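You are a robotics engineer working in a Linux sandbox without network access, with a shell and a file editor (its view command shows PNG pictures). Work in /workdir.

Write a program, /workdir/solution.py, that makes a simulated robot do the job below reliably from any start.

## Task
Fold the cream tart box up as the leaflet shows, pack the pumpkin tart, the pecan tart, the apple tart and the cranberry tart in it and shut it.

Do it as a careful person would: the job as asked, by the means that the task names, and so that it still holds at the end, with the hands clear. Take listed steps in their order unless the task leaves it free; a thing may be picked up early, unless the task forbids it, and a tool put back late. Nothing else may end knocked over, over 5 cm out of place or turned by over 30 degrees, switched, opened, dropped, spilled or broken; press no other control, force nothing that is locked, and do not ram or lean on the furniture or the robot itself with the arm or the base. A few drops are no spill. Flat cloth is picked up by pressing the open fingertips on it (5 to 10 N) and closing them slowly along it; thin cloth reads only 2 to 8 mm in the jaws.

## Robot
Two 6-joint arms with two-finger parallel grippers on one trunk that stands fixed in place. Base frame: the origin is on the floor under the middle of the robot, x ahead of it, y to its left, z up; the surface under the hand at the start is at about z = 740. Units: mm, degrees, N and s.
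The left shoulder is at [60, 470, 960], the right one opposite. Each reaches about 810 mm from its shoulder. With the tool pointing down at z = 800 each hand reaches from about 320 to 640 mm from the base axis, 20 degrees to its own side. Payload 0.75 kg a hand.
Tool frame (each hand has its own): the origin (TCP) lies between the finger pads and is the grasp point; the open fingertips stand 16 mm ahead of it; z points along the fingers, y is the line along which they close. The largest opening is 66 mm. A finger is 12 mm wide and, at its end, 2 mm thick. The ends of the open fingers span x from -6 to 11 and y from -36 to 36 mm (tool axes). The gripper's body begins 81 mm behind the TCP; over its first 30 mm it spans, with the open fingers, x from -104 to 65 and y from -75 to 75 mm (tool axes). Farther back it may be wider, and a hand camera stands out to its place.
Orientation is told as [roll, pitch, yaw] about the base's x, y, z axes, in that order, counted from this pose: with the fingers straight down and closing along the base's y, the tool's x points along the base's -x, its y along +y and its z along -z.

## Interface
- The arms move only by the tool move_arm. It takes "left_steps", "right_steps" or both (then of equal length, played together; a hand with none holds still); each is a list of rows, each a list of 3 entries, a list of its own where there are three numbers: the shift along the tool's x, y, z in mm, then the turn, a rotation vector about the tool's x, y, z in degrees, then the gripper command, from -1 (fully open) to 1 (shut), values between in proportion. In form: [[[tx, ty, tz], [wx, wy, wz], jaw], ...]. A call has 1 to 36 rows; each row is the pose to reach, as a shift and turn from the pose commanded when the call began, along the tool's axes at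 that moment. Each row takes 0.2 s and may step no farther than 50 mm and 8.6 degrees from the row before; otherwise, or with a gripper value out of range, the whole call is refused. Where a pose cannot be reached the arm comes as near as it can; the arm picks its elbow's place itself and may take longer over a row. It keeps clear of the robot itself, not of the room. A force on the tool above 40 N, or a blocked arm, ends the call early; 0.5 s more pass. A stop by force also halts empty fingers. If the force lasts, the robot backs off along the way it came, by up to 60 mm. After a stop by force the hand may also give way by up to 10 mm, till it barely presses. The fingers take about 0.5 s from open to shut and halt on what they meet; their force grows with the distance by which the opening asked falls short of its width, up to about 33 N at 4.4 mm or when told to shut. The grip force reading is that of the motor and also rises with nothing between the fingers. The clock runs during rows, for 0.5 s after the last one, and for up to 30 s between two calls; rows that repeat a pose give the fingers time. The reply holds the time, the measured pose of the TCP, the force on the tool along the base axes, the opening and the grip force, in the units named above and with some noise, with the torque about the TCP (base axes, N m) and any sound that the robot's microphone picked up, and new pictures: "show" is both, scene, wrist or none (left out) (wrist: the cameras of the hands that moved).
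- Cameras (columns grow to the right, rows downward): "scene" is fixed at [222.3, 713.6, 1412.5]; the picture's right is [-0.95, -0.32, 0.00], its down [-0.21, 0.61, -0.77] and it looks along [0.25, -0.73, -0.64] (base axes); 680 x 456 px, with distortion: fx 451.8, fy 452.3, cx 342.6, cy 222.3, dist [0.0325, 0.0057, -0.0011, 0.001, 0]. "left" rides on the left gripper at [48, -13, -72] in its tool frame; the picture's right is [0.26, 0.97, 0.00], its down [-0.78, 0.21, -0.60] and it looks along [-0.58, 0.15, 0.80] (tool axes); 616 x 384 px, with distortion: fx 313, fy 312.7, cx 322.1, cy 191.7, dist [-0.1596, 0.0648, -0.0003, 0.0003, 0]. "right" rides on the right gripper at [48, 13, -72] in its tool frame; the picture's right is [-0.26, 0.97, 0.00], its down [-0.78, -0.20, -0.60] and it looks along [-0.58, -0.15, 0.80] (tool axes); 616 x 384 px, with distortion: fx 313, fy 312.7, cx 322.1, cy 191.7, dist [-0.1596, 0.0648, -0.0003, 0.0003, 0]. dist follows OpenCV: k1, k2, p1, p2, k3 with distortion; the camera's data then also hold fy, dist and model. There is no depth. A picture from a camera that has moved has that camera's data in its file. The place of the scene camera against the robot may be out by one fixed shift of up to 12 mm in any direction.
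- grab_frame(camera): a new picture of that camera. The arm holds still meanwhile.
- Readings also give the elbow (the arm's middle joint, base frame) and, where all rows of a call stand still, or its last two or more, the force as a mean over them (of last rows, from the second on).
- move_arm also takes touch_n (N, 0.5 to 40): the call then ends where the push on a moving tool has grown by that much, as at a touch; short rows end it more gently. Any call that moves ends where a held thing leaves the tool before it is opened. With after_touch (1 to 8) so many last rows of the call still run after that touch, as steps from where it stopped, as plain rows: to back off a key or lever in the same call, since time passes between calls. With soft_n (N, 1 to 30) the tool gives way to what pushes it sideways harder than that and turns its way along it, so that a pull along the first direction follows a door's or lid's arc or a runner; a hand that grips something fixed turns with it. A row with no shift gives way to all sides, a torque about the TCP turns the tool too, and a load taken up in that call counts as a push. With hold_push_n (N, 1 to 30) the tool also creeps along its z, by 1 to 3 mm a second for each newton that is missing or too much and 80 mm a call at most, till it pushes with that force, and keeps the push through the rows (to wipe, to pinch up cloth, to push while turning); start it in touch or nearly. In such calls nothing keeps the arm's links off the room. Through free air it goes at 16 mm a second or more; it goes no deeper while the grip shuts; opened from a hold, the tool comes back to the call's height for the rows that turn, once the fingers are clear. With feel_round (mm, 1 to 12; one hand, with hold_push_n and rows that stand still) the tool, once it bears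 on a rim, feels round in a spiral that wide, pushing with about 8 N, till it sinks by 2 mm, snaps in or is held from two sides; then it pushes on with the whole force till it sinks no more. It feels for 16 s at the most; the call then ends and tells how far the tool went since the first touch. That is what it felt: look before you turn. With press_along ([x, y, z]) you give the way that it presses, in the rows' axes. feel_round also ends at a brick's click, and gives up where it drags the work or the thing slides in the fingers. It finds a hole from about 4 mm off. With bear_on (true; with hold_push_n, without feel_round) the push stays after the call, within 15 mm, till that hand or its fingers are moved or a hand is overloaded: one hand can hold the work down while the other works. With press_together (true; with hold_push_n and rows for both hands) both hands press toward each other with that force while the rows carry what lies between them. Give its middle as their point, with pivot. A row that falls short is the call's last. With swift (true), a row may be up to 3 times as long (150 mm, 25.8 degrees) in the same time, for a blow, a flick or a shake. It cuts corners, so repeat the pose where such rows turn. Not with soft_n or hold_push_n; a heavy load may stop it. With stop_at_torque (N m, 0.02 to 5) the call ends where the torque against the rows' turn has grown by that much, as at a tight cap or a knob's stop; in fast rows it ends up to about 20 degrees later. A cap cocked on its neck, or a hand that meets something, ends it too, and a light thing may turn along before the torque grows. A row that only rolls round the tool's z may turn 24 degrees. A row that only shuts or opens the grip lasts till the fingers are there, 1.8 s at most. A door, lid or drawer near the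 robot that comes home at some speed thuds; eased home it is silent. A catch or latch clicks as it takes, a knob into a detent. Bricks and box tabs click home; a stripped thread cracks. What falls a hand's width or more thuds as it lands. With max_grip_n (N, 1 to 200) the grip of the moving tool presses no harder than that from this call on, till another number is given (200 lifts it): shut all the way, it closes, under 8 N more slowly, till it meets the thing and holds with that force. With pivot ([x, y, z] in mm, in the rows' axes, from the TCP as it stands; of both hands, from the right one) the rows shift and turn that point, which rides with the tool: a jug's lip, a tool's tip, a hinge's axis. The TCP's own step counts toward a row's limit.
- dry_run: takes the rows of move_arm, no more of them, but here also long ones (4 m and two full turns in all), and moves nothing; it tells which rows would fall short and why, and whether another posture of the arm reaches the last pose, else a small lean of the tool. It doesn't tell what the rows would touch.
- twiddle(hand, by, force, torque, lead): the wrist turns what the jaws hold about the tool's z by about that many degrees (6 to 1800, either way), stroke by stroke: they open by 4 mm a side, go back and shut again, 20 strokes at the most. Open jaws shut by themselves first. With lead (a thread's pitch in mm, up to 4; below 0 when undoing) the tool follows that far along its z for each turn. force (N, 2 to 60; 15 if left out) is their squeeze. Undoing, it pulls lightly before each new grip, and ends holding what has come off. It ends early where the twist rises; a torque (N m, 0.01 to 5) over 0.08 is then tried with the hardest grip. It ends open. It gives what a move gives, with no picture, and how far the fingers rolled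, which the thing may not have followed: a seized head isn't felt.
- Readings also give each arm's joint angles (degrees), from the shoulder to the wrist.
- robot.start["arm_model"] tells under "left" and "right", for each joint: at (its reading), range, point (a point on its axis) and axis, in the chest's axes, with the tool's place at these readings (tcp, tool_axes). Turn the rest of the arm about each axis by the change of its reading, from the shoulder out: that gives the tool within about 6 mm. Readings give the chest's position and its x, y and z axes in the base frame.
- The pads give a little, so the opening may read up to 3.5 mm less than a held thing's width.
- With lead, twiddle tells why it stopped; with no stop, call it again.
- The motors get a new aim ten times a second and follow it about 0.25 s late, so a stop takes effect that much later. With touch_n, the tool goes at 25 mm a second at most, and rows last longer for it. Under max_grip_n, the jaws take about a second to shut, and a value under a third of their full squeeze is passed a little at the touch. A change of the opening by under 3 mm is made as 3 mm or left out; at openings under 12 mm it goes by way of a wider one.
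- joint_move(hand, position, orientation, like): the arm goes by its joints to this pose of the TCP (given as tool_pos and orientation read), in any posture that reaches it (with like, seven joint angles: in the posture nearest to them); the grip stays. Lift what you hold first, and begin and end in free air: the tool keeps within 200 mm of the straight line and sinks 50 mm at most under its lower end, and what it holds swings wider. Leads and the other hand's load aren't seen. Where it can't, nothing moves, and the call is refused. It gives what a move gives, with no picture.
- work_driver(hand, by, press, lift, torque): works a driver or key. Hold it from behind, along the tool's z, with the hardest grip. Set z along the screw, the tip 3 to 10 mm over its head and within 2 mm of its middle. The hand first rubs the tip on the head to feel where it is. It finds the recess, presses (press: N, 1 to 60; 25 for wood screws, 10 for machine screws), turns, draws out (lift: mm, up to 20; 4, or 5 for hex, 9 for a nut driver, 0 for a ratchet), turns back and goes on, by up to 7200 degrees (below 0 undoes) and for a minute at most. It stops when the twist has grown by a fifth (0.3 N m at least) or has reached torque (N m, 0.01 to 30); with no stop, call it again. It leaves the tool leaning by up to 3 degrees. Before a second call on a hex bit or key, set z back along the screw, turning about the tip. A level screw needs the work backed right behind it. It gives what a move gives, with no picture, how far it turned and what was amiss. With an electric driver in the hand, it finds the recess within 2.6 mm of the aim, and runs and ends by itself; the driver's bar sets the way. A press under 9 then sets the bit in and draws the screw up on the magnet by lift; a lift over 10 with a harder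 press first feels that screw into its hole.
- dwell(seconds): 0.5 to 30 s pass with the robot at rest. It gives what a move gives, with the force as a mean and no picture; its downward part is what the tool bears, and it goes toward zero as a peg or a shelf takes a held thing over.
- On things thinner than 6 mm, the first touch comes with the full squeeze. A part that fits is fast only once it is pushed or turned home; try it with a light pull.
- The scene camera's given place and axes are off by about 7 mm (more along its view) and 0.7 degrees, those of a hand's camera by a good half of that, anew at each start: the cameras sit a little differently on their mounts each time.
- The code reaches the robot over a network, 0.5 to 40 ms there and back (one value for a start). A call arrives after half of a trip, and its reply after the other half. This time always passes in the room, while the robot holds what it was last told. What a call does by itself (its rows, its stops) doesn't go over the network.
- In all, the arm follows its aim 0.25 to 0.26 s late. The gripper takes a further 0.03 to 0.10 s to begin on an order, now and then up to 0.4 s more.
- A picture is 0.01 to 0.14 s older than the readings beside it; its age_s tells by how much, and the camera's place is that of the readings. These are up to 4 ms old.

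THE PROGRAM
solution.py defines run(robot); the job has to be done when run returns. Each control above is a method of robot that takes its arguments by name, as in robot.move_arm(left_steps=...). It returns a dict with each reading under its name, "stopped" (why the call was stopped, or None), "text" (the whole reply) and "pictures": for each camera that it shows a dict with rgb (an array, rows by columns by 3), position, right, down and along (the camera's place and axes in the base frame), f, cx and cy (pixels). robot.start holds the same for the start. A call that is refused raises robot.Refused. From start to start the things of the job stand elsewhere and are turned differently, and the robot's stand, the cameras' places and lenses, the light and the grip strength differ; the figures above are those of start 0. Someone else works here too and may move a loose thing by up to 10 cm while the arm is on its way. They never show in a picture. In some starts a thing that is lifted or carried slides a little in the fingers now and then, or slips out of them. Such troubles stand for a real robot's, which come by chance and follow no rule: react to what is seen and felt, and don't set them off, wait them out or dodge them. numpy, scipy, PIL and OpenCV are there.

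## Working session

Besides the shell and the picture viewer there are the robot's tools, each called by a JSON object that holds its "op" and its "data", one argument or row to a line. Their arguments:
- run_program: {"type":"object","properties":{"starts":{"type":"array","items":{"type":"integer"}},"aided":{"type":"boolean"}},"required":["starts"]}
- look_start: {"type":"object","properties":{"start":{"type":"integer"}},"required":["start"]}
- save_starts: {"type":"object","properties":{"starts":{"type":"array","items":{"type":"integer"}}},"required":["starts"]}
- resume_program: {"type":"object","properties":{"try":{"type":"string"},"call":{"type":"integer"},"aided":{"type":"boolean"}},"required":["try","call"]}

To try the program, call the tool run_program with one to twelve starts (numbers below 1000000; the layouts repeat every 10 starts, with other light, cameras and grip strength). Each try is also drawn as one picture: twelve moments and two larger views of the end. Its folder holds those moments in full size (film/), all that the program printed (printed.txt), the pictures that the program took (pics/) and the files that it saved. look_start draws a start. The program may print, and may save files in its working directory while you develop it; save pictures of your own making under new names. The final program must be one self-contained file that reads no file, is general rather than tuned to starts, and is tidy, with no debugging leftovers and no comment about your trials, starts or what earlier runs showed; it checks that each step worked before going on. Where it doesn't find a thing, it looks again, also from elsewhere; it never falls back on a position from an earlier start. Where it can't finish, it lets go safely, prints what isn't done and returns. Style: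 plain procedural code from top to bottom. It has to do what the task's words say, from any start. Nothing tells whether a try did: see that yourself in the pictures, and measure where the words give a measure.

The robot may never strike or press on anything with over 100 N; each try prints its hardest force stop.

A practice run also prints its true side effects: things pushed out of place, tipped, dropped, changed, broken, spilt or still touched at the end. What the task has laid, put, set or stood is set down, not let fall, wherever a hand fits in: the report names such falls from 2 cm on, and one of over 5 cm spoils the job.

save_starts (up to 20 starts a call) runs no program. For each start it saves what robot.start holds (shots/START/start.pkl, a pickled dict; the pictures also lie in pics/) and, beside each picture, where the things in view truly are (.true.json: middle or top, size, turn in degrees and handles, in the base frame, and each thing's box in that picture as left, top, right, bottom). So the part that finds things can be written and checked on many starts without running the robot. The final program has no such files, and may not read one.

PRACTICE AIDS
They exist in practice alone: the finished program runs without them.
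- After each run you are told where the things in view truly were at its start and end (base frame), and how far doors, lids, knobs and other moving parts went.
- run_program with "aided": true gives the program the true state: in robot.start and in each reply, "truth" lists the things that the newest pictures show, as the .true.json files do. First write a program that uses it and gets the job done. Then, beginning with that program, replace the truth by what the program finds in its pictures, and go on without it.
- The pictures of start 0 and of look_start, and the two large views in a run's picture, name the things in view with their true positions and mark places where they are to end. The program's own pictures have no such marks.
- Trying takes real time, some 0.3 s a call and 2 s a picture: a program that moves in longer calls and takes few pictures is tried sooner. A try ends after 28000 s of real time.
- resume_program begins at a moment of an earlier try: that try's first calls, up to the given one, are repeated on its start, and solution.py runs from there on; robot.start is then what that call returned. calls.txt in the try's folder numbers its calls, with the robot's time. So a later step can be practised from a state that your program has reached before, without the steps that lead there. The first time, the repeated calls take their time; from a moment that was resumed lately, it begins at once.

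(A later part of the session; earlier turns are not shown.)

```bash
cd /workdir; cat lib4.py
```

```text
from lib3 import *
import lib3, itertools
from geo import *
OTHER={'left':'right','right':'left'}
SHORT=lambda n:''.join(w[0] for w in n.split()).upper()
def start(robot,state=None,ang=None):
    init(robot,state); st.ang=dict(ang or {}); st.pose=np.array([*st.box[0][:2],st.box[1]]); st.solids=[PLATFORM]; st.tilt=0; st.things={}
    if state:
        for d in pickle.load(open(f'/workdir/runs/{state[0]}/log.pkl','rb')):
            if d['n']<=state[1]: see(d)
    else: see(robot.start)
    see()
def see(r=None):
    for t in (r or st.last).get('truth') or []:
        st.things[t['name']]=t
        if 'now' in t: st.ang[t['name'][15:]]=t['now']
        if t['name']=='cream tart box': st.pose=np.array([*t['centre'][:2],t['yaw']],float); st.tilt=t['tilt']
    st.box=(np.array([*st.pose[:2],TABLE]),st.pose[2])
def say(tag,h=None,only=None):
    see(); s=''
    if h:
        p,R=true(h); pd,Rd=st.des[h]; f=lambda v,k=0:','.join(f'{x:.{k}f}' for x in v)
        s=f"{h[0]} tip {f(inB(p+R[:,2]*16))} e {f((p+R[:,2]*16-pd-Rd[:,2]*16)@rz(st.pose[2]),1)} F {f(np.array(st.last[h+'_force'])@rz(st.pose[2]))} w{st.last[h+'_opening']:.0f}"
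    now={t['name'][15:] for t in st.last.get('truth') or []}
    print(st.ncall,f"{st.last['time_s']:.0f}s",tag,s,'|',' '.join(f"{SHORT(n)}={a:.0f}{'' if n in now else '?'}" for n,a in st.ang.items() if abs(a)>1 and (only is None or SHORT(n) in only.split())),'| %.0f,%.0f,%.0f'%tuple(st.pose),f't{st.tilt}' if st.tilt else '')
def arm_margin(h,p,R,near=None):
    q=qof(h,p,R,near)
    if q is None: return -100-reach(h,p,R)+600,None
    return min(603-reach(h,p-CAL[h][1],R),3*(np.minimum(q-LO,HI-q).min()-1),1.5*(abs(q[4])-12)),q
def judge(h,way,others=(),floor=True):
    """way: [(p,R,w,solids for fingers, solids for body)] -> least margin in mm"""
    m=30.; q=None
    for p,R,w,Sf,Sb in way:
        a,q2=arm_margin(h,p,R,q); m=min(m,a)
        if q2 is None: return m
        if q is not None and np.abs(q2-q).max()>100: return -50
        q=q2
    if m<0: return m
    for p,R,w,Sf,Sb in way:
        Pb=BODY[h]@R.T+p; Pf=fingers(w)@R.T+p
        m=min(m,Pb[:,2].min()-TABLE,gap(Pb,Sb+st.solids),gap(Pf,st.solids),2*gap(Pf,Sf),gap(np.vstack([Pb,Pf]),list(others))-8)
        if m<-5: break
    return m
def why(h,way,others):
    out={}; q=None
    for i,(p,R,w,Sf,Sb) in enumerate(way):
        q=qof(h,p,R,q); Pb=BODY[h]@R.T+p; Pf=fingers(w)@R.T+p
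        d=dict(reach=603-reach(h,p-CAL[h][1],R),table=Pb[:,2].min()-TABLE,body=gap(Pb,Sb),room=gap(np.vstack([Pb,Pf]),st.solids),finger=2*gap(Pf,Sf),other=gap(np.vstack([Pb,Pf]),list(others))-8)
        if q is not None: l=np.minimum(q-LO,HI-q); d[f'q{l.argmin()+1}']=3*(l.min()-1); d['sing']=1.5*(abs(q[4])-12)
        for k,v in d.items():
            if v<15 and v<out.get(k,(99,))[0]: out[k]=(round(v),i)
    return out
def best(options,tag=''):
    """options: iterable of (cost, label, hand, way, others)"""
    top=None
    for cost,label,h,way,others in sorted(options,key=lambda o:o[0]):
        if top and 30-cost<=top[0]: break
        m=judge(h,way,others)
        if top is None or m-cost>top[0]: top=(m-cost,m,label,h,way); top_others=others
    print('   plan',tag,top[3],tuple(x if isinstance(x,str) else round(float(x)) for x in top[2]),f'margin {top[1]:.0f}',why(*top[3:],top_others) if top[1]<15 else '')
    if top[1]<0: raise RuntimeError('no plan '+tag)
    return top[2:]
def swept(h,way): return [s for p,R,w,*_ in way+[(above(h,*x[:2]),*x[1:]) for x in (way[0],way[-1])] for s in hand_solids(h,p,R,w)]
def hinge_frame(name,ang=None):
    par,h,o,poly=PANELS[name]; R,t=fold(st.pose,ang or st.ang)[par]
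    return t+R@h,R@o,R@np.cross(o,Z),R[:,2]
def across(o,a,n,out,along,flip):
    """tool pointing along -n, closing across the hinge; body leaning outward and along the hinge; returns R and the side of the outer finger"""
    R=tool(-n,y=o*flip); R=turn(o,along)@R
    return turn(a,-out)@R
def rest_on(R,w,side,P):
    """TCP that puts the lowest corner of this fingertip at height P[2], with the tip's middle over P"""
    F=finger(w,side) if side else fingers(w); F=F[F[:,2]==16]@R.T
    mid=R@[2.5,side*w/2,16]; return np.array([P[0]-mid[0],P[1]-mid[1],P[2]-F[:,2].min()])
def touch(name,ang,flat,R,w,side,face=-1):
    """TCP with this finger against a face of the panel (-1: outer), its tip near the flat point"""
    Q,t=fold(st.pose,ang)[name]; poly=PANELS[name][3]
    F=(finger(w,side) if side else fingers(w))-[2.5,side*w/2,16]
    F=np.vstack([F,(F[1:]+F[:-1])[np.diff(F[:,2])<0]/2])
    L=F@R.T@Q+[*flat,0]; inside=((L[:,:2]>=poly.min(0)[:2]-.5)&(L[:,:2]<=poly.max(0)[:2]+.5)).all(1)
    lift=1.5-(face*L[inside,2]).min()
    return t+Q@[*flat,face*lift]-R@[2.5,side*w/2,16]
def rise(h,z=TABLE+110,back=0):
    p,R=st.des[h]; p=p-R[:,2]*back; up=max(0,z-(p+R[:,2]*16)[2])
    for k in (0,.2,.4,.7,1):
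        q=p+Z*up+k*up*unit((SH[h]-p)*[1,1,0])
        if arm_margin(h,q,R,st.qd[h])[0]>0: break
    play({h:[(p,R,None,[0,0,0]),(q,R)]},step=35)
def above(h,p,R,z=TABLE+110):
    up=max(0,z-(p+R[:,2]*16)[2])
    for k in (0,.2,.4,.7,1):
        q=p+Z*up+k*up*unit((SH[h]-p)*[1,1,0])
        if arm_margin(h,q,R)[0]>3: break
    return q
def park(h):
    s=-SG[h]; sync(h,np.array([360,s*330,960.]),tool([.3,-.2*s,-1],x=[-1,.5*s,0]))
def clear(h,p,R):
    g=OTHER[h]; q0,q1=qmeas(h),qof(h,p,R); S=hand_solids(g,*true(g),66)
    return min(gap(np.vstack([BODY[h],fingers(66)])@Rq.T+pq,S) for pq,Rq in (fk(h,q0+(q1-q0)*f+CAL[h][0]) for f in np.linspace(0,1,7)))
def enter(h,p,R,w,z=TABLE+110):
    if getattr(st,'held',None)!=OTHER[h] and min(clear(h,above(h,p,R,z),R),clear(h,p,R))<30: park(OTHER[h])
    sync(h,above(h,p,R,z),R)
    play({h:[(None,None,jaw_of(w)),(p+Z*15,R)]},step=35)
def plan_hold(h,way_of_other,spots,skip=()):
    T=fold(st.pose,st.ang); S=panel_solids(T,('floor',)+tuple(skip)); others=swept(OTHER[h],way_of_other); opts=[]
    for k,(u,v) in enumerate(spots):
        P=B(u,v,3); az0=np.degrees(np.arctan2(*(SH[h]-P)[1::-1]))
        for daz in (0,-25,25,-50,50):
            for lean in (10,20,30,38,45):
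                for roll in (0,-40,40,90,-90):
                    d=rz(az0+daz)[:,0]; z=-Z*cs(lean)[0]-d*cs(lean)[1]; R=tool(z,x=d)@rz(roll)
                    opts.append((2*k+abs(daz)/25+lean/10+abs(roll)/40,(u,v,daz,lean,roll),h,[(rest_on(R,0,0,P),R,0,S,S)],others))
    return best(opts,'hold')[2][0][:2]
def hold(h,p,R,N=25):
    enter(h,p,R,0); play({h:[(p+2*Z,R),(p,R,None,-N*Z)]},step=8,hold=1,fstep=7); st.held=h
def let_go(h):
    if getattr(st,'held',None)==h: st.held=None
    play({h:[(None,None,None,[0,0,0])]},fstep=13) if st.force[h].any() else 0
    rise(h,TABLE+120)
def pick(name,width,spots,hands=HANDS,top=32,tilt=2.7,N=10,gap0=63):
    c,o,a,n=hinge_frame(name); opts=[]
    S=panel_solids(fold(st.pose,st.ang)); Sf=panel_solids(fold(st.pose,st.ang),[k for k in PANELS if abs(fold(st.pose,st.ang)[k][0][2,2])>.97])
    for h,(k,s),along,flip in itertools.product(hands,enumerate(spots),(0,-10,10,-20,20,-30,30),(1,-1)):
        P=c+a*s+o*(width-62)+Z*1.5; way=[]
        for out,w in ((tilt,66),(tilt,60),(tilt-top/2,58),(tilt-top,56)):
            R=across(o,a,n,out,along,flip); way.append((rest_on(R,w,-flip,P),R,w,Sf,S))
        opts.append((2*k+abs(along)/3,(s,along,flip),h,way,()))
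    label,h,way=best(opts,'pick '+name)
    s,along,flip=label
    def I(out,w,j=None,F=None,z=0): R=across(o,a,n,out,along,flip); return rest_on(R,w,-flip,c+a*s+o*(width-gap0+(66-w)/2)+Z*(1.5+z)),R,j,F
    tq=lambda:np.dot(st.last[h+'_wrist_torque'],a)
    def T(t): say(t+' tq %.2f tilt %.1f ff %.0f'%(tq(),np.degrees(np.arcsin(-flip*true(h)[1][2,1])),st.last[h+'_finger_force']),h)
    out=3.2; enter(h,*I(out,66)[:2],66,TABLE+60); play({h:[I(out,66,z=3)]},step=8); play({h:[I(out,66,None,-26*Z)]},hold=1); T('pressed')
    while tq()>-.25 and out>0: out-=.3+max(tq(),0)*.8; play({h:[I(out,66)]})
    T(f'sweep {out:.1f}')
    play({h:[I(out,66,1)]},max_grip_n=N); T('grip'); w=st.last[h+'_opening']
    play({h:[I(-13,w)]},turn=3,hold=2); T('turn')
    play({h:[I(-8,w),I(-3,66,-1),I(out,66)]},turn=3); T('back')
    play({h:[I(out,66,1)]},max_grip_n=N); T('grip'); w=st.last[h+'_opening']
    play({h:[I(-top,w)]},turn=4,hold=4); T('turn')
    play({h:[I(-top+8,w)]},turn=4); play({h:[(None,None,jaw_of(min(66,w+8)),[0,0,0])]},max_grip_n=200,fstep=13); let_go(h); say('picked')
    return h
def plan_side(name,top,hands=HANDS):
    c,o,a,n=hinge_frame(name); sg=PANELS[name][2][0]; opts=[]
    fam=[k for k in PANELS if k==name or PANELS[k][0]==name]
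    for h,v,out,along,flip in itertools.product(hands,(-40,40),(30,25),(0,-12,12,-24,24,-36,36),(1,-1)):
        R=across(o,a,n,out,along,flip); way=[]
        for th,r in ((0,60),(0,45),(22,42),(35,39),(50,37),(65,36),(80,36),(95,36),(110,36),(122,36),(top,36)):
            ang={**st.ang,name:max(th,st.ang[name])}; T=fold(st.pose,ang)
            p=touch(name,ang,(sg*(81.5+r),v),R,66,flip) if th else rest_on(R,66,flip,B(sg*(81.5+r),v,.5))
            Sf=panel_solids(T,fam+['floor','front wall','back wall']); way.append((p,R,66,Sf,panel_solids(T),T[name][0][:,2]*min(6.5,th/8)))
        opts.append((abs(along)/6+(30-out),(v,out,along,flip),h,[w[:5] for w in way],()))
        st.extra[(h,v,out,along,flip)]=way
    label,h,way=best(opts,'fold '+name)
    return h,label,st.extra[(h,*label)]
st.extra={}
def fold_side(name,top=132,hands=HANDS):
    see(); h,label,way=plan_side(name,top,hands); g=OTHER[h]; sg=PANELS[name][2][0]; v=-np.sign(label[0])
    fly(h,*way[0][:2]); hold(g,*plan_hold(g,way,[(sg*25,v*35),(sg*10,v*45),(-sg*10,v*50),(-sg*30,v*50)])); say('hold',g)
    h,label,way=plan_side(name,top,[h])
    enter(h,*way[0][:3]); play({h:[w[:2] for w in way[:2]]},step=6,hold=1); say('under',h)
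    play({h:[(*w[:2],None,w[5]) for w in way[2:]]},step=8,hold=2); say('over',h)
    dwell(8); say('held',h)
    play({h:[(*w[:2],None,w[5]*.3) for w in way[-2:3:-1]]},step=14); rise(h); say('rest',h)
    return g
def plan_ear(name,top,hands=HANDS):
    side,hp,o,_=PANELS[name]; opts=[]; a0=st.ang.get(name,0); c,out,a,n=hinge_frame(side); away=D(o); sg=np.sign(hp[0])
    for h,lean,tilt,yaw,flip in itertools.product(hands,(28,20,12,4,36,42),(8,0,-8,-16),(0,20),(1,-1)):
        R=turn(np.cross(Z,away),lean)@rz(yaw*sg*o[1])@across(out,a,n,tilt,0,flip); way=[]
        for th in [a0-18]+list(np.linspace(a0+5,top,9)):
            ang={**st.ang,name:th}
            if 0<th<110: ang[side]=max(ang[side],82)
            T=fold(st.pose,ang); p=touch(name,ang,(sg*103,o[1]*(78+46)),R,66,flip)
            way.append((p,R,66,panel_solids(T,[name,'floor','front wall','back wall']),panel_solids(T),T[name][0][:,2]*np.clip(th/35,0,2.5)))
        opts.append((abs(lean-28)/4+(8-tilt)/2+yaw/20,(lean,tilt,yaw,flip),h,[w[:5] for w in way],())); st.extra[(h,lean,tilt,yaw,flip)]=way
    label,h,way=best(opts,'fold '+name)
    return h,st.extra[(h,*label)]
def do_ear(h,way,wait=3):
    enter(h,*way[0][:3]); play({h:[way[0][:2]]+[(*w[:2],None,w[5]) for w in way[1:4]]},step=10); say('early',h)
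    play({h:[(*w[:2],None,w[5]) for w in way[4:]]},step=10,hold=2); say('over',h)
    dwell(wait); play({h:[(*w[:2],None,w[5]*0) for w in way[-2:4:-1]]},step=14); rise(h); say('rest',h)
def carry(name,goal,hands=HANDS,spots=(0,-40,40),depth=28):
    """grip a raised wall and move the box to the goal pose"""
    see(); par,hp,o,poly=PANELS[name]; here=st.pose.copy(); opts=[]
    for h,(k,s),along,flip in itertools.product(hands,enumerate(spots),(0,-12,12,-24,24,-36,36),(1,-1)):
        way=[]
        for f in (0,.5,1):
            T=fold(here+f*(np.array(goal)-here),st.ang); Q,t=T[name]
            R=turn(Q[:,2],along)@tool(-Q@o,y=flip*Q[:,2]); P=t+Q@(hp+o*(51-depth)+np.cross(o,Z)*s)
            way.append((P-R@[2.5,0,16],R,30 if f==0 else 3,panel_solids(T,[k for k in PANELS if k==name or PANELS[k][0]==name]),panel_solids(T)))
        opts.append((k+abs(along)/6,(s,along,flip),h,way,()))
    label,h,way=best(opts,'carry')
    p,R=way[0][:2]; enter(h,p-R[:,2]*25,R,30); play({h:[(p,R)]},step=12); play({h:[(None,None,1)]},hold=1); say('gripped',h)
    play({h:[w[:2] for w in way[1:]]},step=10,turn=3,hold=2); say('moved',h)
    play({h:[(None,None,jaw_of(30))]},hold=1); rise(h,back=30); say('left')
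    return h
FRONT=('front wall','wall top','inner wall')
def plan_raise(hands=HANDS):
    c,o,a,n=hinge_frame('front wall'); opts=[]; w=30; a0=np.array([st.ang[k] for k in FRONT])
    for h,u,out,along,flip in itertools.product(hands,(0,),(30,25),(0,-12,12,-24,24),(1,-1)):
        R=across(o,a,n,out,along,flip); way=[]
        for th,r,f in ((None,62,0),(None,44,0),((8,10,5),42,1),((22,15,10),40,2),((42,20,15),38,3),((64,22,18),36,3),((82,25,20),36,4),((88,35,25),36,4),((89,42,28),36,5),((89,48,30),36,5)):
            ang={**st.ang,**dict(zip(FRONT,a0 if th is None else np.maximum(th,a0)))}; T=fold(st.pose,ang)
            p=touch('inner wall',ang,(u,-138.7-r),R,w,flip) if th else rest_on(R,w,flip,B(u,-138.7-r,.5))
            way.append((p,R,w,panel_solids(T,FRONT+('floor','left front ear','right front ear')),panel_solids(T),T['inner wall'][0][:,2]*f))
        opts.append((abs(along)/6+(30-out),(u,out,along,flip),h,[x[:5] for x in way],())); st.extra[(h,u,out,along,flip)]=way
    label,h,way=best(opts,'raise front')
    return h,st.extra[(h,*label)]
def raise_front(h,way):
    only='FW WT IW LS RS LFE RFE'
    enter(h,*way[0][:3]); play({h:[w[:2] for w in way[:2]]},step=6,hold=1); say('under',h,only)
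    for k in (slice(2,4),slice(4,7),slice(7,9),slice(9,10)): play({h:[(*w[:2],None,w[5]) for w in way[k]]},step=8); say('raise',h,only)
    dwell(3); play({h:[(*w[:2],None,w[5]*0) for w in way[-2:4:-1]]},step=14); rise(h,TABLE+130); say('rest',h,only)
def plan_roll(hands=HANDS):
    c,o,a,n=hinge_frame('front wall'); opts=[]; a0=np.array([st.ang[k] for k in FRONT])
    for h,out,along,flip in itertools.product(hands,(20,10,30),(0,-12,12,-24,24,-34,34),(1,-1)):
        way=[]; a1=np.array([84,38,16.])
        for th,k,f in [(a0-[12,5,5],1,0),(a0,1,0),((a0+a1)/2,1,1.5),(a1,1,2.5),((84,46,26),1,3),((84,54,36),.8,4),((85,60,46),.6,4.5),((86,66,56),.4,5),((87,72,66),.2,5),((88,78,74),0,5),((89,84,82),0,5)]:
            R=across(o,a,n,out*k,along,flip); ang={**st.ang,**dict(zip(FRONT,th))}; T=fold(st.pose,ang)
            Q,t=T['inner wall']; tip=t+Q@[0,-138.7-35,-1.5]; back=np.dot(tip-c,-o)+1.5; roll=th[1]+th[2]
            w=66 if roll<80 else back/cs(out*k)[0]+(14 if roll<115 else 10 if roll<130 else 6 if roll<145 else 3)
            p=touch('inner wall',ang,(0,-138.7-35),R,w,-flip)
            way.append((p,R,w,panel_solids(T,FRONT+('floor','left front ear','right front ear')),panel_solids(T),(Q[:,2]*f if roll<115 else -Z*4*np.sin(np.radians(roll))-o*2)))
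        opts.append((abs(along)/6+abs(20-out)/5,(out,along,flip),h,[x[:5] for x in way],())); st.extra[(h,out,along,flip)]=way
    label,h,way=best(opts,'roll front')
    return h,st.extra[(h,*label)]
def roll_front(h,way):
    only='FW WT IW LS RS LFE RFE'
    enter(h,*way[0][:3],TABLE+130); play({h:[way[0][:2]]})
    for k in [slice(1,4)]+[slice(i,i+1) for i in range(4,11)]: play({h:[(*w[:2],jaw_of(w[2]),w[5]) for w in way[k]]},step=6,turn=3); say('roll',h,only)
    r=play({h:[(None,None,1)]},hold=2,show='both'); say('squeeze',h,only)
    play({h:[(None,None,jaw_of(35),[0,0,0])]},hold=2); say('open',h,only); rise(h,back=40); say('rest',h)

ROLL=[(-42,80,25,None,0,0),(0,82,25,None,1.5,0),(20,78,25,None,2.5,-1),(29,71,25,-16,2,-3),(31,64,25,-8,0,-4),(28,57,25,-5,-1,-4),(26,48,22,-5,-1,-4),(23,38,16,-4.5,-1,-3),(17,30,8,-4,0,-2),(11,24,2,-3,0,-1)]
def plan_roll(hands=HANDS):
    c,o,a,n=hinge_frame('front wall'); opts=[]; S=panel_solids(fold(st.pose,{**st.ang,'front wall':88,'wall top':45,'inner wall':45})); Sf=panel_solids(fold(st.pose,st.ang),FRONT+('floor','left front ear','right front ear'))
    for h,k,along,flip in itertools.product(hands,(1,.8),(0,-12,12,-24,24,-34,34),(1,-1)):
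        way=[]
        for v,z,lean,ov,fv,fz in ROLL:
            R=across(o,a,n,lean*k,along,flip); w=66 if ov is None else (v-ov)/abs(R[:,1]@o)
            way.append((c-o*v+Z*(z-1.5)-R@[2.5,-flip*w/2,16],R,w,Sf,S,-o*fv+Z*fz))
        opts.append((abs(along)/6+(1-k)*40,(k*25,along,flip),h,[x[:5] for x in way],())); st.extra[(h,k*25,along,flip)]=way
    label,h,way=best(opts,'roll front')
    return h,st.extra[(h,*label)]
def roll_front(h,way):
    only='FW WT IW LS RS LFE RFE'
    enter(h,*way[0][:3],TABLE+130); play({h:[way[0][:2]]})
    for k in [slice(1,4)]+[slice(i,i+1) for i in range(4,len(way))]: play({h:[(*w[:2],jaw_of(w[2]),w[5]) for w in way[k]]},step=6,turn=3); say('roll',h,only)
    r=play({h:[(None,None,1)]},hold=2,show='both'); say('squeeze',h,only)
    play({h:[(None,None,jaw_of(35),[0,0,0])]},hold=2); say('open',h,only); rise(h,back=40); say('rest',h)
def plan_roll(hands=HANDS,r=43):
    c,o,a,n=hinge_frame('front wall'); opts=[]; a0=np.array([st.ang[k] for k in FRONT]); e=np.array([0,a0[1],a0[2]])
    for h,k,along,flip in itertools.product(hands,(1,.7),(0,-12,12,-24,24,-34,34),(1,-1)):
        way=[]
        for th,out,ov,fv,fz,dr in [(a0-[12,3,3],20,None,0,0,0),(a0,20,None,0,0,0),(e+[75,2,1],20,None,1,-.5,0),(e+[87,5,2],20,None,1.5,-1,0),((89,46,16),20,None,1.5,-2,0),((88,51,24),20,None,.5,-3,1),((85,54,32),20,-14,0,-3,1),((83,57,42),20,-11,-.5,-3,2),((83,60,54),20,-9,-1,-3,3),((85,66,64),15,-6,-1,-3,6),((87,74,72),8,-4,-1,-2,9),((89,82,80),2,-3,-1,-1,11)]:
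            R=across(o,a,n,out*k,along,flip); ang={**st.ang,**dict(zip(FRONT,th))}; T=fold(st.pose,ang)
            Q,t=T['inner wall']; tip=t+Q@[0,-138.7-r+dr,-1.5]; w=66 if ov is None else min(66,(np.dot(c-tip,o)-ov)/abs(R[:,1]@o))
            p=touch('inner wall',ang,(0,-138.7-r+dr),R,w,-flip)
            way.append((p,R,w,panel_solids(T,FRONT+('floor','left front ear','right front ear')),panel_solids(T),-o*fv+Z*fz))
        opts.append((abs(along)/6+(1-k)*20,(k*20,along,flip),h,[x[:5] for x in way],())); st.extra[(h,k*20,along,flip)]=way
    label,h,way=best(opts,'roll front')
    return h,st.extra[(h,*label)]
def plan_side(name,top,hands=HANDS):
    c,o,a,n=hinge_frame(name); sg=PANELS[name][2][0]; opts=[]; a0=st.ang[name]
    fam=[k for k in PANELS if k==name or PANELS[k][0]==name]
    steps=[(0,60),(0,45),(22,42),(35,40),(50,39),(65,38)] if a0<40 else [(a0-16,38),(a0-4,38)]
    steps+=[(th,38) for th in (80,95,110,122,134,143,151) if th<top]+[(top,38)]
    for h,v,out,along,flip in itertools.product(hands,(-40,40),(30,25,20) if top>100 else (20,10,0,-10,-20),(0,-12,12,-24,24,-36,36),(1,-1)):
        if (v>0)!=(h=='left'): continue
        R=across(o,a,n,out,along,flip); way=[]
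        for th,r in steps:
            ang={**st.ang,name:max(th,a0) if a0<40 else th}; T=fold(st.pose,ang)
            p=touch(name,ang,(sg*(81.5+r),v),R,66,flip) if th else rest_on(R,66,flip,B(sg*(81.5+r),v,.5))
            Sf=panel_solids(T,fam+['floor','front wall','back wall']); way.append((p,R,66,Sf,panel_solids(T),T[name][0][:,2]*np.interp(th,[0,50,135,143,151,160],[0,5,6.5,10,16,20])*(th>a0)))
        opts.append((abs(along)/6+(30-out)*(1 if top>100 else .1),(v,out,along,flip),h,[w[:5] for w in way],()))
        st.extra[(h,v,out,along,flip)]=way
    label,h,way=best(opts,'fold '+name)
    return h,label,st.extra[(h,*label)]
def fold_side(name,top=132,hands=HANDS,wait=8):
    see(); h,label,way=plan_side(name,top,hands); g=OTHER[h]; sg=PANELS[name][2][0]; v=-np.sign(label[0])
    fly(h,*way[0][:2]); hold(g,*plan_hold(g,way,[(sg*10,v*45),(-sg*10,v*50),(-sg*30,v*50),(0,v*65)])); say('hold',g)
    h,label,way=plan_side(name,top,[h])
    enter(h,*way[0][:3]); play({h:[w[:2] for w in way[:2]]},step=6,hold=1); say('under',h)
    play({h:[(*w[:2],None,w[5]) for w in way[2:]]},step=8,hold=2); say('over',h)
    dwell(wait); say('held',h)
    play({h:[(*w[:2],None,w[5]*.3) for w in way[-2:-9:-1]]},step=14,fstep=8); rise(h); say('rest',h)
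    return g
def fly(h,p,R,z=TABLE+110):
    free=getattr(st,'held',None)!=OTHER[h]
    if free and min(clear(h,above(h,p,R,z),R),clear(h,p,R))<30: park(OTHER[h])
    try: sync(h,above(h,p,R,z),R)
    except st.robot.Refused:
        st.ncall+=0; print('  !! refused',h)
        if free: park(OTHER[h])
        park(h); sync(h,above(h,p,R,z),R)
def enter(h,p,R,w,z=TABLE+110):
    fly(h,p,R,z); play({h:[(None,None,jaw_of(w)),(p+Z*15,R)]},step=35)
def nudge(name,hands):
    see(); h,label,way=plan_side(name,91,hands); way=[way[0],way[-1]]
    enter(h,*way[0][:3]); play({h:[way[0][:2],way[1][:2]]},step=6,hold=1); say('in',h); play({h:[way[0][:2]]}); rise(h); say('nudged')
LID=('back wall','lid','lid flap'); WINGS=('left lid wing','right lid wing')
def plan_lift(hands=HANDS):
    c,o,a,n=hinge_frame('lid flap'); opts=[]; w=30; a0=np.array([st.ang.get(k,0) for k in LID])
    for h,out,along,flip in itertools.product(hands,(30,25),(0,-12,12,-24,24,-36,36),(1,-1)):
        way=[]
        for th,r,k in ((None,56,1),(None,38,1),((4,0,0),35,1),((12,0,0),33,1),((25,2,0),31,1),((40,5,0),30,1),((55,10,0),30,1),((70,18,0),30,1),((82,28,0),30,1),((90,38,0),30,1)):
            R=across(o,a,n,out*k,along,flip); ang={**st.ang,**dict(zip(LID,a0 if th is None else np.maximum(th,a0)))}; T=fold(st.pose,ang)
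            p=touch('lid flap',ang,(0,286+r),R,w,flip) if th else rest_on(R,w,flip,B(0,286+r,.5))
            way.append((p,R,w,panel_solids(T,LID+WINGS),panel_solids(T)))
        opts.append((abs(along)/6+(30-out),(out,along,flip),h,way,()))
    return best(opts,'lift lid')[1:]
def lift_lid(h,way):
    only='BW L LF LBE RBE'
    enter(h,*way[0][:3]); play({h:[w[:2] for w in way[:2]]},step=6,hold=1); say('under',h,only)
    for k in (slice(2,5),slice(5,7),slice(7,8),slice(8,9),slice(9,10)): play({h:[w[:2] for w in way[k]]},step=14); say('raise',h,only)
    dwell(3); play({h:[w[:2] for w in way[-2:4:-1]]},step=25); p,R=st.des[h]; play({h:[(p-R[:,2]*40,R)]}); say('rest',h,only); grab('scene'); say('')
def carry_front(goal,h='right',depth=30):
    see(); here=st.pose.copy(); opts=[]
    for (k,s),along,flip in itertools.product(enumerate((0,-25,25)),(0,-12,12,-24,24,-36,36),(1,-1)):
        way=[]
        for f in (0,.5,1):
            T=fold(here+f*(np.array(goal)-here),st.ang); Q,t=T['floor']
            R=turn(Q[:,1],along)@tool(-Z,y=flip*Q[:,1]); P=t+Q@[s,-78.5,51-depth]
            way.append((P-R@[2.5,0,16],R,30 if f==0 else 9,panel_solids(T,FRONT+('left front ear','right front ear')),panel_solids(T)))
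        opts.append((k+abs(along)/6,(s,along,flip),h,way,()))
    label,h,way=best(opts,'carry')
    p,R=way[0][:2]; enter(h,p-R[:,2]*25,R,30); play({h:[(p,R)]},step=12); play({h:[(None,None,1)]},hold=1); say('gripped',h)
    play({h:[w[:2] for w in way[1:]]},step=10,turn=3,hold=2); play({h:[(None,None,None,-12*Z)]}); say('moved',h); st.held=h
def clamp_way(name,states,flat,z,flip,skip):
    """poses of a hand that holds a panel by its faces while the hinges go through the states"""
    way=[]; R0_=tool(z,y=flip*Z)
    for k,s in enumerate([states[0]]+states):
        T=fold(st.pose,{**st.ang,**s}); Q,t=T[name]; R=Q@R0_
        way.append((t+Q@[*flat,0]-R@[2.5,0,16+(38 if k==0 else 0)],R,30 if k<2 else 3,panel_solids(T,skip),panel_solids(T)))
    return way
def plan_wing(name,top,h='left'):
    sg=PANELS[name][2][0]; opts=[]
    for psi,flip in itertools.product((0,10,20,30),(1,-1)):
        opts.append((psi/3,(psi,flip),h,clamp_way(name,[{name:a} for a in np.linspace(st.ang.get(name,0),top,8)],(sg*(77.7+30),249),[-sg*cs(psi)[1],-cs(psi)[0],0],flip,(name,'lid flap','lid')),()))
    return best(opts,'fold '+name)[1:]
def plan_flap(top,h='left'):
    opts=[]; a0=np.array([st.ang[k] for k in LID])
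    for psi,flip,bw in itertools.product((0,15,-15,30,-30,45,-45),(1,-1),(40,25,10)):
        opts.append((abs(psi)/5+(40-bw)/5,(psi,flip,bw),h,clamp_way('lid flap',[dict(zip(LID,a0+f*([bw,10,top]-a0))) for f in np.linspace(0,1,8)],(0,286+20),[cs(psi)[1],-cs(psi)[0],0],flip,('lid flap',)),()))
    return best(opts,'fold flap')[1:]
def clamp_fold(h,way,wait=3):
    only='BW L LF LLW RLW'
    sync(h,way[0][0]-way[0][1][:,2]*15,way[0][1]); play({h:[(None,None,jaw_of(30)),way[0][:2],way[1][:2]]},step=14); play({h:[(None,None,1)]},hold=1); say('clamped',h,only)
    play({h:[w[:2] for w in way[2:6]]},step=12,turn=7); say('half',h,only); play({h:[w[:2] for w in way[6:]]},step=12,turn=7,hold=1); say('over',h,only)
    dwell(wait); play({h:[w[:2] for w in way[-2:4:-1]]},step=14,turn=8); play({h:[(None,None,jaw_of(25))]}); p,R=st.des[h]; play({h:[(p-R[:,2]*50,R)]}); say('rest',h,only)
def plan_lift(hands=HANDS):
    c,o,a,n=hinge_frame('lid flap'); opts=[]; w=40; a0=np.array([st.ang.get(k,0) for k in LID])
    for h,out,along,flip in itertools.product(hands,(45,38),(0,-12,12,-24,24,-36,36),(1,-1)):
        way=[]
        for th,r,k in ((None,56,1),(None,33,1),((4,0,0),26,1),((12,1,0),22,1),((25,4,0),20,1),((40,7,0),20,1),((55,12,0),22,1),((70,18,0),24,.9),((82,26,0),24,.8),((90,34,0),24,.8)):
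            R=across(o,a,n,out*k,along,flip); ang={**st.ang,**dict(zip(LID,a0 if th is None else np.maximum(th,a0)))}; T=fold(st.pose,ang)
            p=touch('lid flap',ang,(0,286+r),R,w,flip) if th else rest_on(R,w,flip,B(0,286+r,.5))
            way.append((p,R,w,panel_solids(T,LID+WINGS),panel_solids(T)))
        opts.append((abs(along)/6+(45-out),(out,along,flip),h,way,()))
    return best(opts,'lift lid')[1:]
def plan_ear(name,top,hands=HANDS):
    side,hp,o,_=PANELS[name]; opts=[]; a0=st.ang.get(name,0); c,out,a,n=hinge_frame(side); away=D(o); sg=np.sign(hp[0])
    for h,lean,tilt,yaw,flip,w in itertools.product(hands,(28,20,12,4,36),(8,0,-8,-16),(0,20),(1,-1),(34,)):
        R=turn(np.cross(Z,away),lean)@rz(yaw*sg*o[1])@across(out,a,n,tilt,0,flip); way=[]
        for th in [a0-18]+list(np.linspace(a0+5,top,9)):
            ang={**st.ang,name:th}
            if 0<th<110: ang[side]=max(ang[side],82)
            T=fold(st.pose,ang); p=touch(name,ang,(sg*103,o[1]*(78+46)),R,w,flip)
            way.append((p,R,w,panel_solids(T,[name,'floor','front wall','back wall']),panel_solids(T),T[name][0][:,2]*np.clip(th/35,0,2.5)))
        opts.append((abs(lean-28)/4+(8-tilt)/2+yaw/20,(lean,tilt,yaw,flip),h,[w[:5] for w in way],())); st.extra[(h,lean,tilt,yaw,flip)]=way
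    label,h,way=best(opts,'fold '+name)
    return h,st.extra[(h,*label)]
def do_ear(h,way,wait=3):
    enter(h,*way[0][:3]); play({h:[way[0][:2]]+[(*w[:2],None,w[5]) for w in way[1:]]},step=10,hold=2); say('over',h)
    dwell(wait); play({h:[(*w[:2],None,w[5]*0) for w in way[-2:4:-1]]},step=14); rise(h); say('rest',h)
```

```bash
cd /workdir; cat vis0.py lib1.py fit4.py; cat m.py o.sh off.py; ls runs | tail -5; tail -20 runs/059_start0/out.txt
```

```text
import numpy as np, cv2
from kin import *
def cam_of(pic):
    C=np.column_stack([pic['right'],pic['down'],pic['along']]); U,_,Vt=np.linalg.svd(C)
    return np.array(pic['position'],float),U@Vt
def project(pic,P,cam=None):
    c,C=cam or cam_of(pic)
    X=(np.asarray(P,float)-c)@C
    z=np.maximum(X[...,2],1e-3); x=X[...,0]/z; y=X[...,1]/z
    k1,k2,p1,p2,k3=pic['dist']; r2=x*x+y*y; f=1+k1*r2+k2*r2*r2+k3*r2**3
    xd=x*f+2*p1*x*y+p2*(r2+2*x*x); yd=y*f+p1*(r2+2*y*y)+2*p2*x*y
    return np.stack([pic['f']*xd+pic['cx'],pic['fy']*yd+pic['cy']],-1)
def ortho(pic,c,yaw,z=743,s=2,ur=(-160,160),vr=(-220,360),cam=None):
    v,u=np.meshgrid(np.arange(vr[0],vr[1],1/s),np.arange(ur[0],ur[1],1/s))
    P=np.stack([u,v,0*u],-1)@rz(yaw).T+[c[0],c[1],z]
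    px=project(pic,P,cam).astype(np.float32)
    return cv2.remap(pic['rgb'][...,::-1],px[...,0],px[...,1],cv2.INTER_LINEAR)
import numpy as np, cv2, time, json, pickle, os
from kin import *
class S: pass
st = S()
HANDS=('left','right')
CAM={'left':(np.array([48,-13,-72.]),np.array([[0.2588,0.9659,0],[-0.775,0.2077,-0.597],[-0.5766,0.1545,0.8023]]).T),
     'right':(np.array([48,13,-72.]),np.array([[-0.2588,0.9659,0],[-0.775,-0.2077,-0.597],[-0.5766,-0.1545,0.8023]]).T)}
def init(robot):
    st.robot = robot; st.last = robot.start; st.log=[]
    st.cmd = {h: meas(h) for h in HANDS}
    st.jaw = {h: 1-2*robot.start[h+'_opening']/66. if robot.start[h+'_opening']<65 else -1. for h in HANDS}
def meas(h,r=None):
    r=r or st.last
    return np.array(r[h+'_tool_pos'], float), rot_of(r[h+'_orientation'])
def ang(Ra,Rb): return np.degrees(Rot.from_matrix(Ra.T@Rb).magnitude())
def lerp(a,b,t):
    return (a[0]+(b[0]-a[0])*t, a[1]@Rot.from_rotvec(Rot.from_matrix(a[1].T@b[1]).as_rotvec()*t).as_matrix(), a[2]+(b[2]-a[2])*t)
def play(paths, step=30., turn=8., show=None, hold=0, tag='', **kw):
    """paths: hand -> list of (p,R,jaw), equal lengths"""
    cur={h:(st.cmd[h][0],st.cmd[h][1],st.jaw[h]) for h in paths}
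    rows={h:[] for h in paths}
    for i in range(len(next(iter(paths.values())))):
        nxt={}
        for h in paths:
            p,R,j=paths[h][i]
            nxt[h]=(cur[h][0] if p is None else np.array(p,float), cur[h][1] if R is None else R, cur[h][2] if j is None else j)
        n=max(1,*[int(np.ceil(max(np.linalg.norm(nxt[h][0]-cur[h][0])/step, ang(nxt[h][1],cur[h][1])/turn)-1e-6)) for h in paths])
        for h in paths: rows[h]+= [lerp(cur[h],nxt[h],k/n) for k in range(1,n+1)]
        cur=nxt
    for h in paths:
        rows[h]+=[rows[h][-1]]*hold
        bad=[i for i,(p,R,j) in enumerate(rows[h]) if ik(h,p,R) is None]
        if bad: print('UNREACHABLE',tag,h,bad,max(reach(h,p,R) for p,R,j in rows[h]))
    N=len(rows[h])
    for a in range(0,N,36):
        args={}
        for h in paths:
            p0,Rc=st.cmd[h]
            args[h+'_steps']=[[(Rc.T@(p-p0)).tolist(), Rot.from_matrix(Rc.T@R).as_rotvec(degrees=True).tolist(), float(np.clip(j,-1,1))] for p,R,j in rows[h][a:a+36]]
        if show and a+36>=N: args['show']=show
        r=st.last=st.robot.move_arm(**args,**kw)
        short=[l for l in r['text'].split('\n') if 'out of reach' in l or 'sound' in l.lower() or 'heard' in l]
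        for h in paths:
            p,R,j=rows[h][min(a+36,N)-1]; st.cmd[h]=(p,R); st.jaw[h]=j
            if r['stopped'] or any('out of reach' in l for l in short): st.cmd[h]=meas(h)
        rec(r,tag)
        if r['stopped'] or short: print('  !!',tag,r['stopped'],short)
        if r['stopped']: break
    return r
def rec(r,tag=''):
    d={k:v for k,v in r.items() if k!='text'}; d['cmd']=dict(st.cmd); d['tag']=tag; d['text']=r['text']
    d['state']={k:st.last[k] for k in st.last if k.startswith(('left_','right_'))}
    st.log.append(d)
def save(): pickle.dump(st.log,open('log.pkl','wb'))
def go(h,p=None,R=None,jaw=None,**kw): return play({h:[(p,R,jaw)]},**kw)
def grab(c,tag=''):
    r=st.robot.grab_frame(camera=c); rec(r,tag); return r
def look_pose(h,cam,target,xhint):
    """tool pose so the camera is at cam looking at target, picture's up toward xhint"""
    al=unit(np.array(target,float)-cam); dn=-np.array(xhint,float); dn=unit(dn-al*np.dot(al,dn)); C=np.column_stack([np.cross(dn,al),dn,al])
    U,_,Vt=np.linalg.svd(C@CAM[h][1].T); R=U@Vt
    return np.array(cam,float)-R@CAM[h][0],R
import pickle,glob
from lib3 import *
rows={j:[] for j in range(6)}
def gb(h,q):
    ax,pt,e,w,R=frames(h,q); g=np.array([0,0,-9.81e-3])
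    t=lambda j,v:np.dot(ax[j],np.cross(v,g))
    A=rz(SG[h]*q[0])@ry(q[1])
    out=[]
    for j in range(6):
        out.append([t(j,e-SH[h])*(j<2), t(j,A[:,0]*100)*(j<2), t(j,w-e)*(j<3), t(j,R[:,2]*100), t(j,R[:,0]*100),t(j,R[:,1]*100)])
    return np.array(out)
data=[]
for run in sorted(glob.glob('runs/01[2-8]*')):
    if '017' in run: continue
    L=pickle.load(open(run+'/log.pkl','rb')); synced=set()
    for d in L:
        if 'left_force' not in d: continue
        for h in HANDS:
            if d['tag']=='sync' and np.linalg.norm(np.array(d[h+'_tool_pos'])-d['st']['cmd'][h][0])<30 and d['n']>0 and h not in synced and not np.allclose(d['st']['cmd'][h][0],L[0]['st']['cmd'][h][0]): synced.add(h)
            if h not in synced: continue
            qm=q6(d[h+'_joint angles']); qc=ik(h,*d['st']['cmd'][h],qm)
            if qc is None or np.abs(qc-qm).max()>8: continue
            ax,pt,e,w,R=frames(h,qm); p=w+R[:,2]*L3
            tau=np.cross(ax,p-pt)@np.array(d[h+'_force'])/1000+ax@np.array(d[h+'_wrist_torque'])
            data.append((h,qc-qm,tau,gb(h,qm),run,qm))
print(len(data)); np.set_printoptions(precision=3)
for h in HANDS:
  for j in range(6):
    dd=[d for d in data if d[0]==h]
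    X=np.array([[d[1][j],*d[3][j],1] for d in dd]); y=np.array([d[2][j] for d in dd])
    ok=np.ones(len(y),bool)
    for it in range(3):
        c=np.linalg.lstsq(X[ok],y[ok],rcond=1e-6)[0]; r=y-X@c; ok=np.abs(r)<3*r[ok].std()
    print(h[0],j+1,'CO',round(-1/c[0],3),c[1:],'rms',r[ok].std().round(3),'of',y.std().round(2),ok.sum(),'dq sd',X[:,0].std().round(2))
from PIL import Image
W=330; im=np.full((2*W,6*W//2*1,3),255,np.uint8); im=np.full((2*W,3*W,3),255,np.uint8)
for j in range(6):
    x=np.array([d[1][j] for d in data]); y=np.array([d[2][j] for d in data]); sx=np.abs(x).max(); sy=np.abs(y).max()
    ox,oy=(j%3)*W,(j//3)*W
    cv2.line(im,(ox,oy+W//2),(ox+W,oy+W//2),(200,200,200)); cv2.line(im,(ox+W//2,oy),(ox+W//2,oy+W),(200,200,200))
    for d,a,b in zip(data,x,y):
        col=(255,0,0) if '012' in d[4] else ((0,0,255) if d[0]=='left' else (0,150,0))
        cv2.circle(im,(int(ox+W/2+a/sx*W*.48),int(oy+W/2-b/sy*W*.48)),1,col,-1)
    cv2.putText(im,f'q{j+1} x{sx:.1f} y{sy:.1f}',(ox+5,oy+15),0,.5,(0,0,0))
cv2.imwrite('v/a.png',im)
import sys,cv2,pickle,glob,numpy as np
from mont import mont
# m.py cols scale [run] : all pictures (or those of calls n) of a run's log
args=sys.argv[1:]; cols=int(args[0]); scale=float(args[1]); rest=args[2:]
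run=sorted(glob.glob('runs/*'))[-1]
if rest and rest[0][0]=='r': run=glob.glob(f'runs/{int(rest[0][1:]):03d}_*')[0]; rest=rest[1:]
L=pickle.load(open(run+'/log.pkl','rb')); ims=[]
for d in L:
    for c,p in d['pictures'].items():
        if (not rest and d['tag']!='start') or str(d['n']) in rest or f"{d['n']}{c[0]}" in rest or (c[0] in rest and d['tag']!='start'):
            im=(255*(p['rgb'][...,::-1]/255.)**.75).astype(np.uint8).copy(); cv2.putText(im,f"{d['n']} {c} {d['tag']}",(5,20),0,.7,(0,255,255),2); ims.append(im)
mont(ims,cols,scale=scale); print(len(ims))
#!/bin/bash
r=$(ls -d /workdir/runs/* | tail -1); echo $r; cat $r/out.txt
import sys; sys.path.insert(0,'/workdir')
from lib4 import *
def offline(pose,ang):
    st.pose=np.array(pose,float); st.box=(np.array([*pose[:2],TABLE]),pose[2]); st.ang={**{k:0. for k in PANELS},**ang}; st.solids=[PLATFORM]
055_start0
056_start0
057_start0
058_start0
059_start0
275 776s over l tip 3,262,75 e 0.4,1.0,-0.3 F -2,4,2 w2 | LF=121 L=5 RLW=75 BW=14 LLW=74 | 403,26,15 
Traceback (most recent call last):
  File "/workdir/lib3.py", line 130, in run
    try: f(robot)
         ~^^^^^^^
  File "solution.py", line 7, in run
    see(); clamp_fold(*plan_flap(120)); grab('scene'); say('')
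           ~~~~~~~~~~^^^^^^^^^^^^^^^^^
  File "/workdir/lib4.py", line 350, in clamp_fold
    dwell(wait); play({h:[w[:2] for w in way[-2:4:-1]]},step=14,turn=8); play({h:[(None,None,jaw_of(25))]}); p,R=st.des[h]; play({h:[(p-R[:,2]*50,R)]}); say('rest',h,only)
                 ~~~~^^^^^^^^^^^^^^^^^^^^^^^^^^^^^^^^^^^^^^^^^^^^^^^^^^
  File "/workdir/lib3.py", line 82, in play
    r=st.last=st.robot.move_arm(**args,**kw); st.ncall+=1
              ~~~~~~~~~~~~~~~~~^^^^^^^^^^^^^
Refused: row 1 steps farther than a row can; nothing moved
```

```bash
cd /workdir; ls v | head -50; ls start0/pics; python - <<'E'
import json
print(open('shots/0/'+sorted(__import__('os').listdir('shots/0'))[0]).read()[:100] if 0 else __import__('os').listdir('shots/0'))
E
python - <<'E'
import pickle
L=pickle.load(open('/workdir/runs/059_start0/log.pkl','rb'))
d=[d for d in L if d.get('truth')][-1]
for t in d['truth']: print(t)
E
```

```text
a.png
b.png
c.png
000_left.json
000_left.png
000_right.json
000_right.png
000_scene.json
000_scene.png
['start.pkl', 'pics']
{'name': 'cream tart box', 'centre': [403.0, 26.0, 741.0], 'size': [163.0, 163.0, 3.0], 'yaw': 15.0, 'tilt': 0, 'foot_top_z': [740.0, 743.0]}
{'name': 'pumpkin tart', 'centre': [360.0, -273.0, 762.0], 'size': [52.0, 52.0, 20.0], 'yaw': -77.0, 'tilt': 0, 'foot_top_z': [752.0, 772.0]}
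{'name': 'cream tart box inside', 'top': [403.0, 28.0, 743.0], 'size': [136.0, 126.0], 'yaw': 15.0}
{'name': 'pecan tart', 'centre': [379.0, -356.0, 762.0], 'size': [52.0, 52.0, 20.0], 'yaw': -37.0, 'tilt': 0, 'foot_top_z': [752.0, 772.0]}
{'name': 'cream tart box inner wall', 'centre': [422.0, -46.0, 769.0], 'handles': [[423.0, -46.0, 751.0]], 'moves': 'turns', 'axis': [-0.97, -0.26, 0.0], 'pivot': [422.0, -46.0, 794.0], 'now': 100.9, 'shut_open': [90.0, 0.0]}
{'name': 'cream tart box front wall', 'centre': [424.0, -52.0, 767.0], 'moves': 'turns', 'axis': [-0.97, -0.26, 0.0], 'pivot': [424.0, -52.0, 741.0], 'now': 90.0, 'shut_open': [90.0, 0.0]}
{'name': 'cream tart box lid flap', 'centre': [337.0, 277.0, 817.0], 'handles': [[339.0, 267.0, 826.0]], 'moves': 'turns', 'axis': [0.97, 0.26, 0.0], 'pivot': [333.0, 293.0, 804.0], 'now': 120.9, 'shut_open': [90.0, 0.0]}
{'name': 'cream tart box wall top', 'centre': [423.0, -49.0, 793.0], 'moves': 'turns', 'axis': [-0.97, -0.26, 0.0], 'pivot': [424.0, -52.0, 793.0], 'now': 79.5, 'shut_open': [90.0, 0.0]}
{'name': 'cream tart box lid', 'centre': [351.0, 223.0, 779.0], 'moves': 'turns', 'axis': [0.97, 0.26, 0.0], 'pivot': [370.0, 153.0, 754.0], 'now': 4.6, 'shut_open': [90.0, 0.0]}
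{'name': 'cream tart box right lid wing', 'centre': [431.0, 241.0, 798.0], 'handles': [[433.0, 248.0, 816.0]], 'moves': 'turns', 'axis': [0.24, -0.91, -0.32], 'pivot': [425.0, 243.0, 779.0], 'now': 75.0, 'shut_open': [90.0, 0.0]}
{'name': 'cream tart box left lid wing', 'centre': [272.0, 199.0, 798.0], 'handles': [[267.0, 204.0, 816.0]], 'moves': 'turns', 'axis': [-0.24, 0.91, 0.32], 'pivot': [277.0, 203.0, 779.0], 'now': 74.4, 'shut_open': [90.0, 0.0]}
{'name': 'cream tart box left side', 'centre': [325.0, 6.0, 767.0], 'moves': 'turns', 'axis': [-0.26, 0.97, 0.0], 'pivot': [324.0, 6.0, 741.0], 'now': 90.1, 'shut_open': [90.0, 0.0]}
{'name': 'cream tart box right side', 'centre': [482.0, 47.0, 767.0], 'moves': 'turns', 'axis': [0.26, -0.97, 0.0], 'pivot': [482.0, 47.0, 741.0], 'now': 90.1, 'shut_open': [90.0, 0.0]}
{'name': 'cream tart box back wall', 'centre': [376.0, 129.0, 748.0], 'moves': 'turns', 'axis': [0.97, 0.26, 0.0], 'pivot': [382.0, 105.0, 741.0], 'now': 14.3, 'shut_open': [90.0, 0.0]}
{'name': 'cream tart box left back ear', 'centre': [332.0, 89.0, 767.0], 'handles': [[353.0, 95.0, 757.0]], 'moves': 'turns', 'axis': [0.0, 0.0, -1.0], 'pivot': [304.0, 81.0, 768.0], 'now': 88.4, 'shut_open': [90.0, 0.0]}
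{'name': 'cream tart box right back ear', 'centre': [434.0, 115.0, 767.0], 'handles': [[413.0, 110.0, 763.0]], 'moves': 'turns', 'axis': [0.0, 0.0, 1.0], 'pivot': [462.0, 123.0, 768.0], 'now': 90.4, 'shut_open': [90.0, 0.0]}
```

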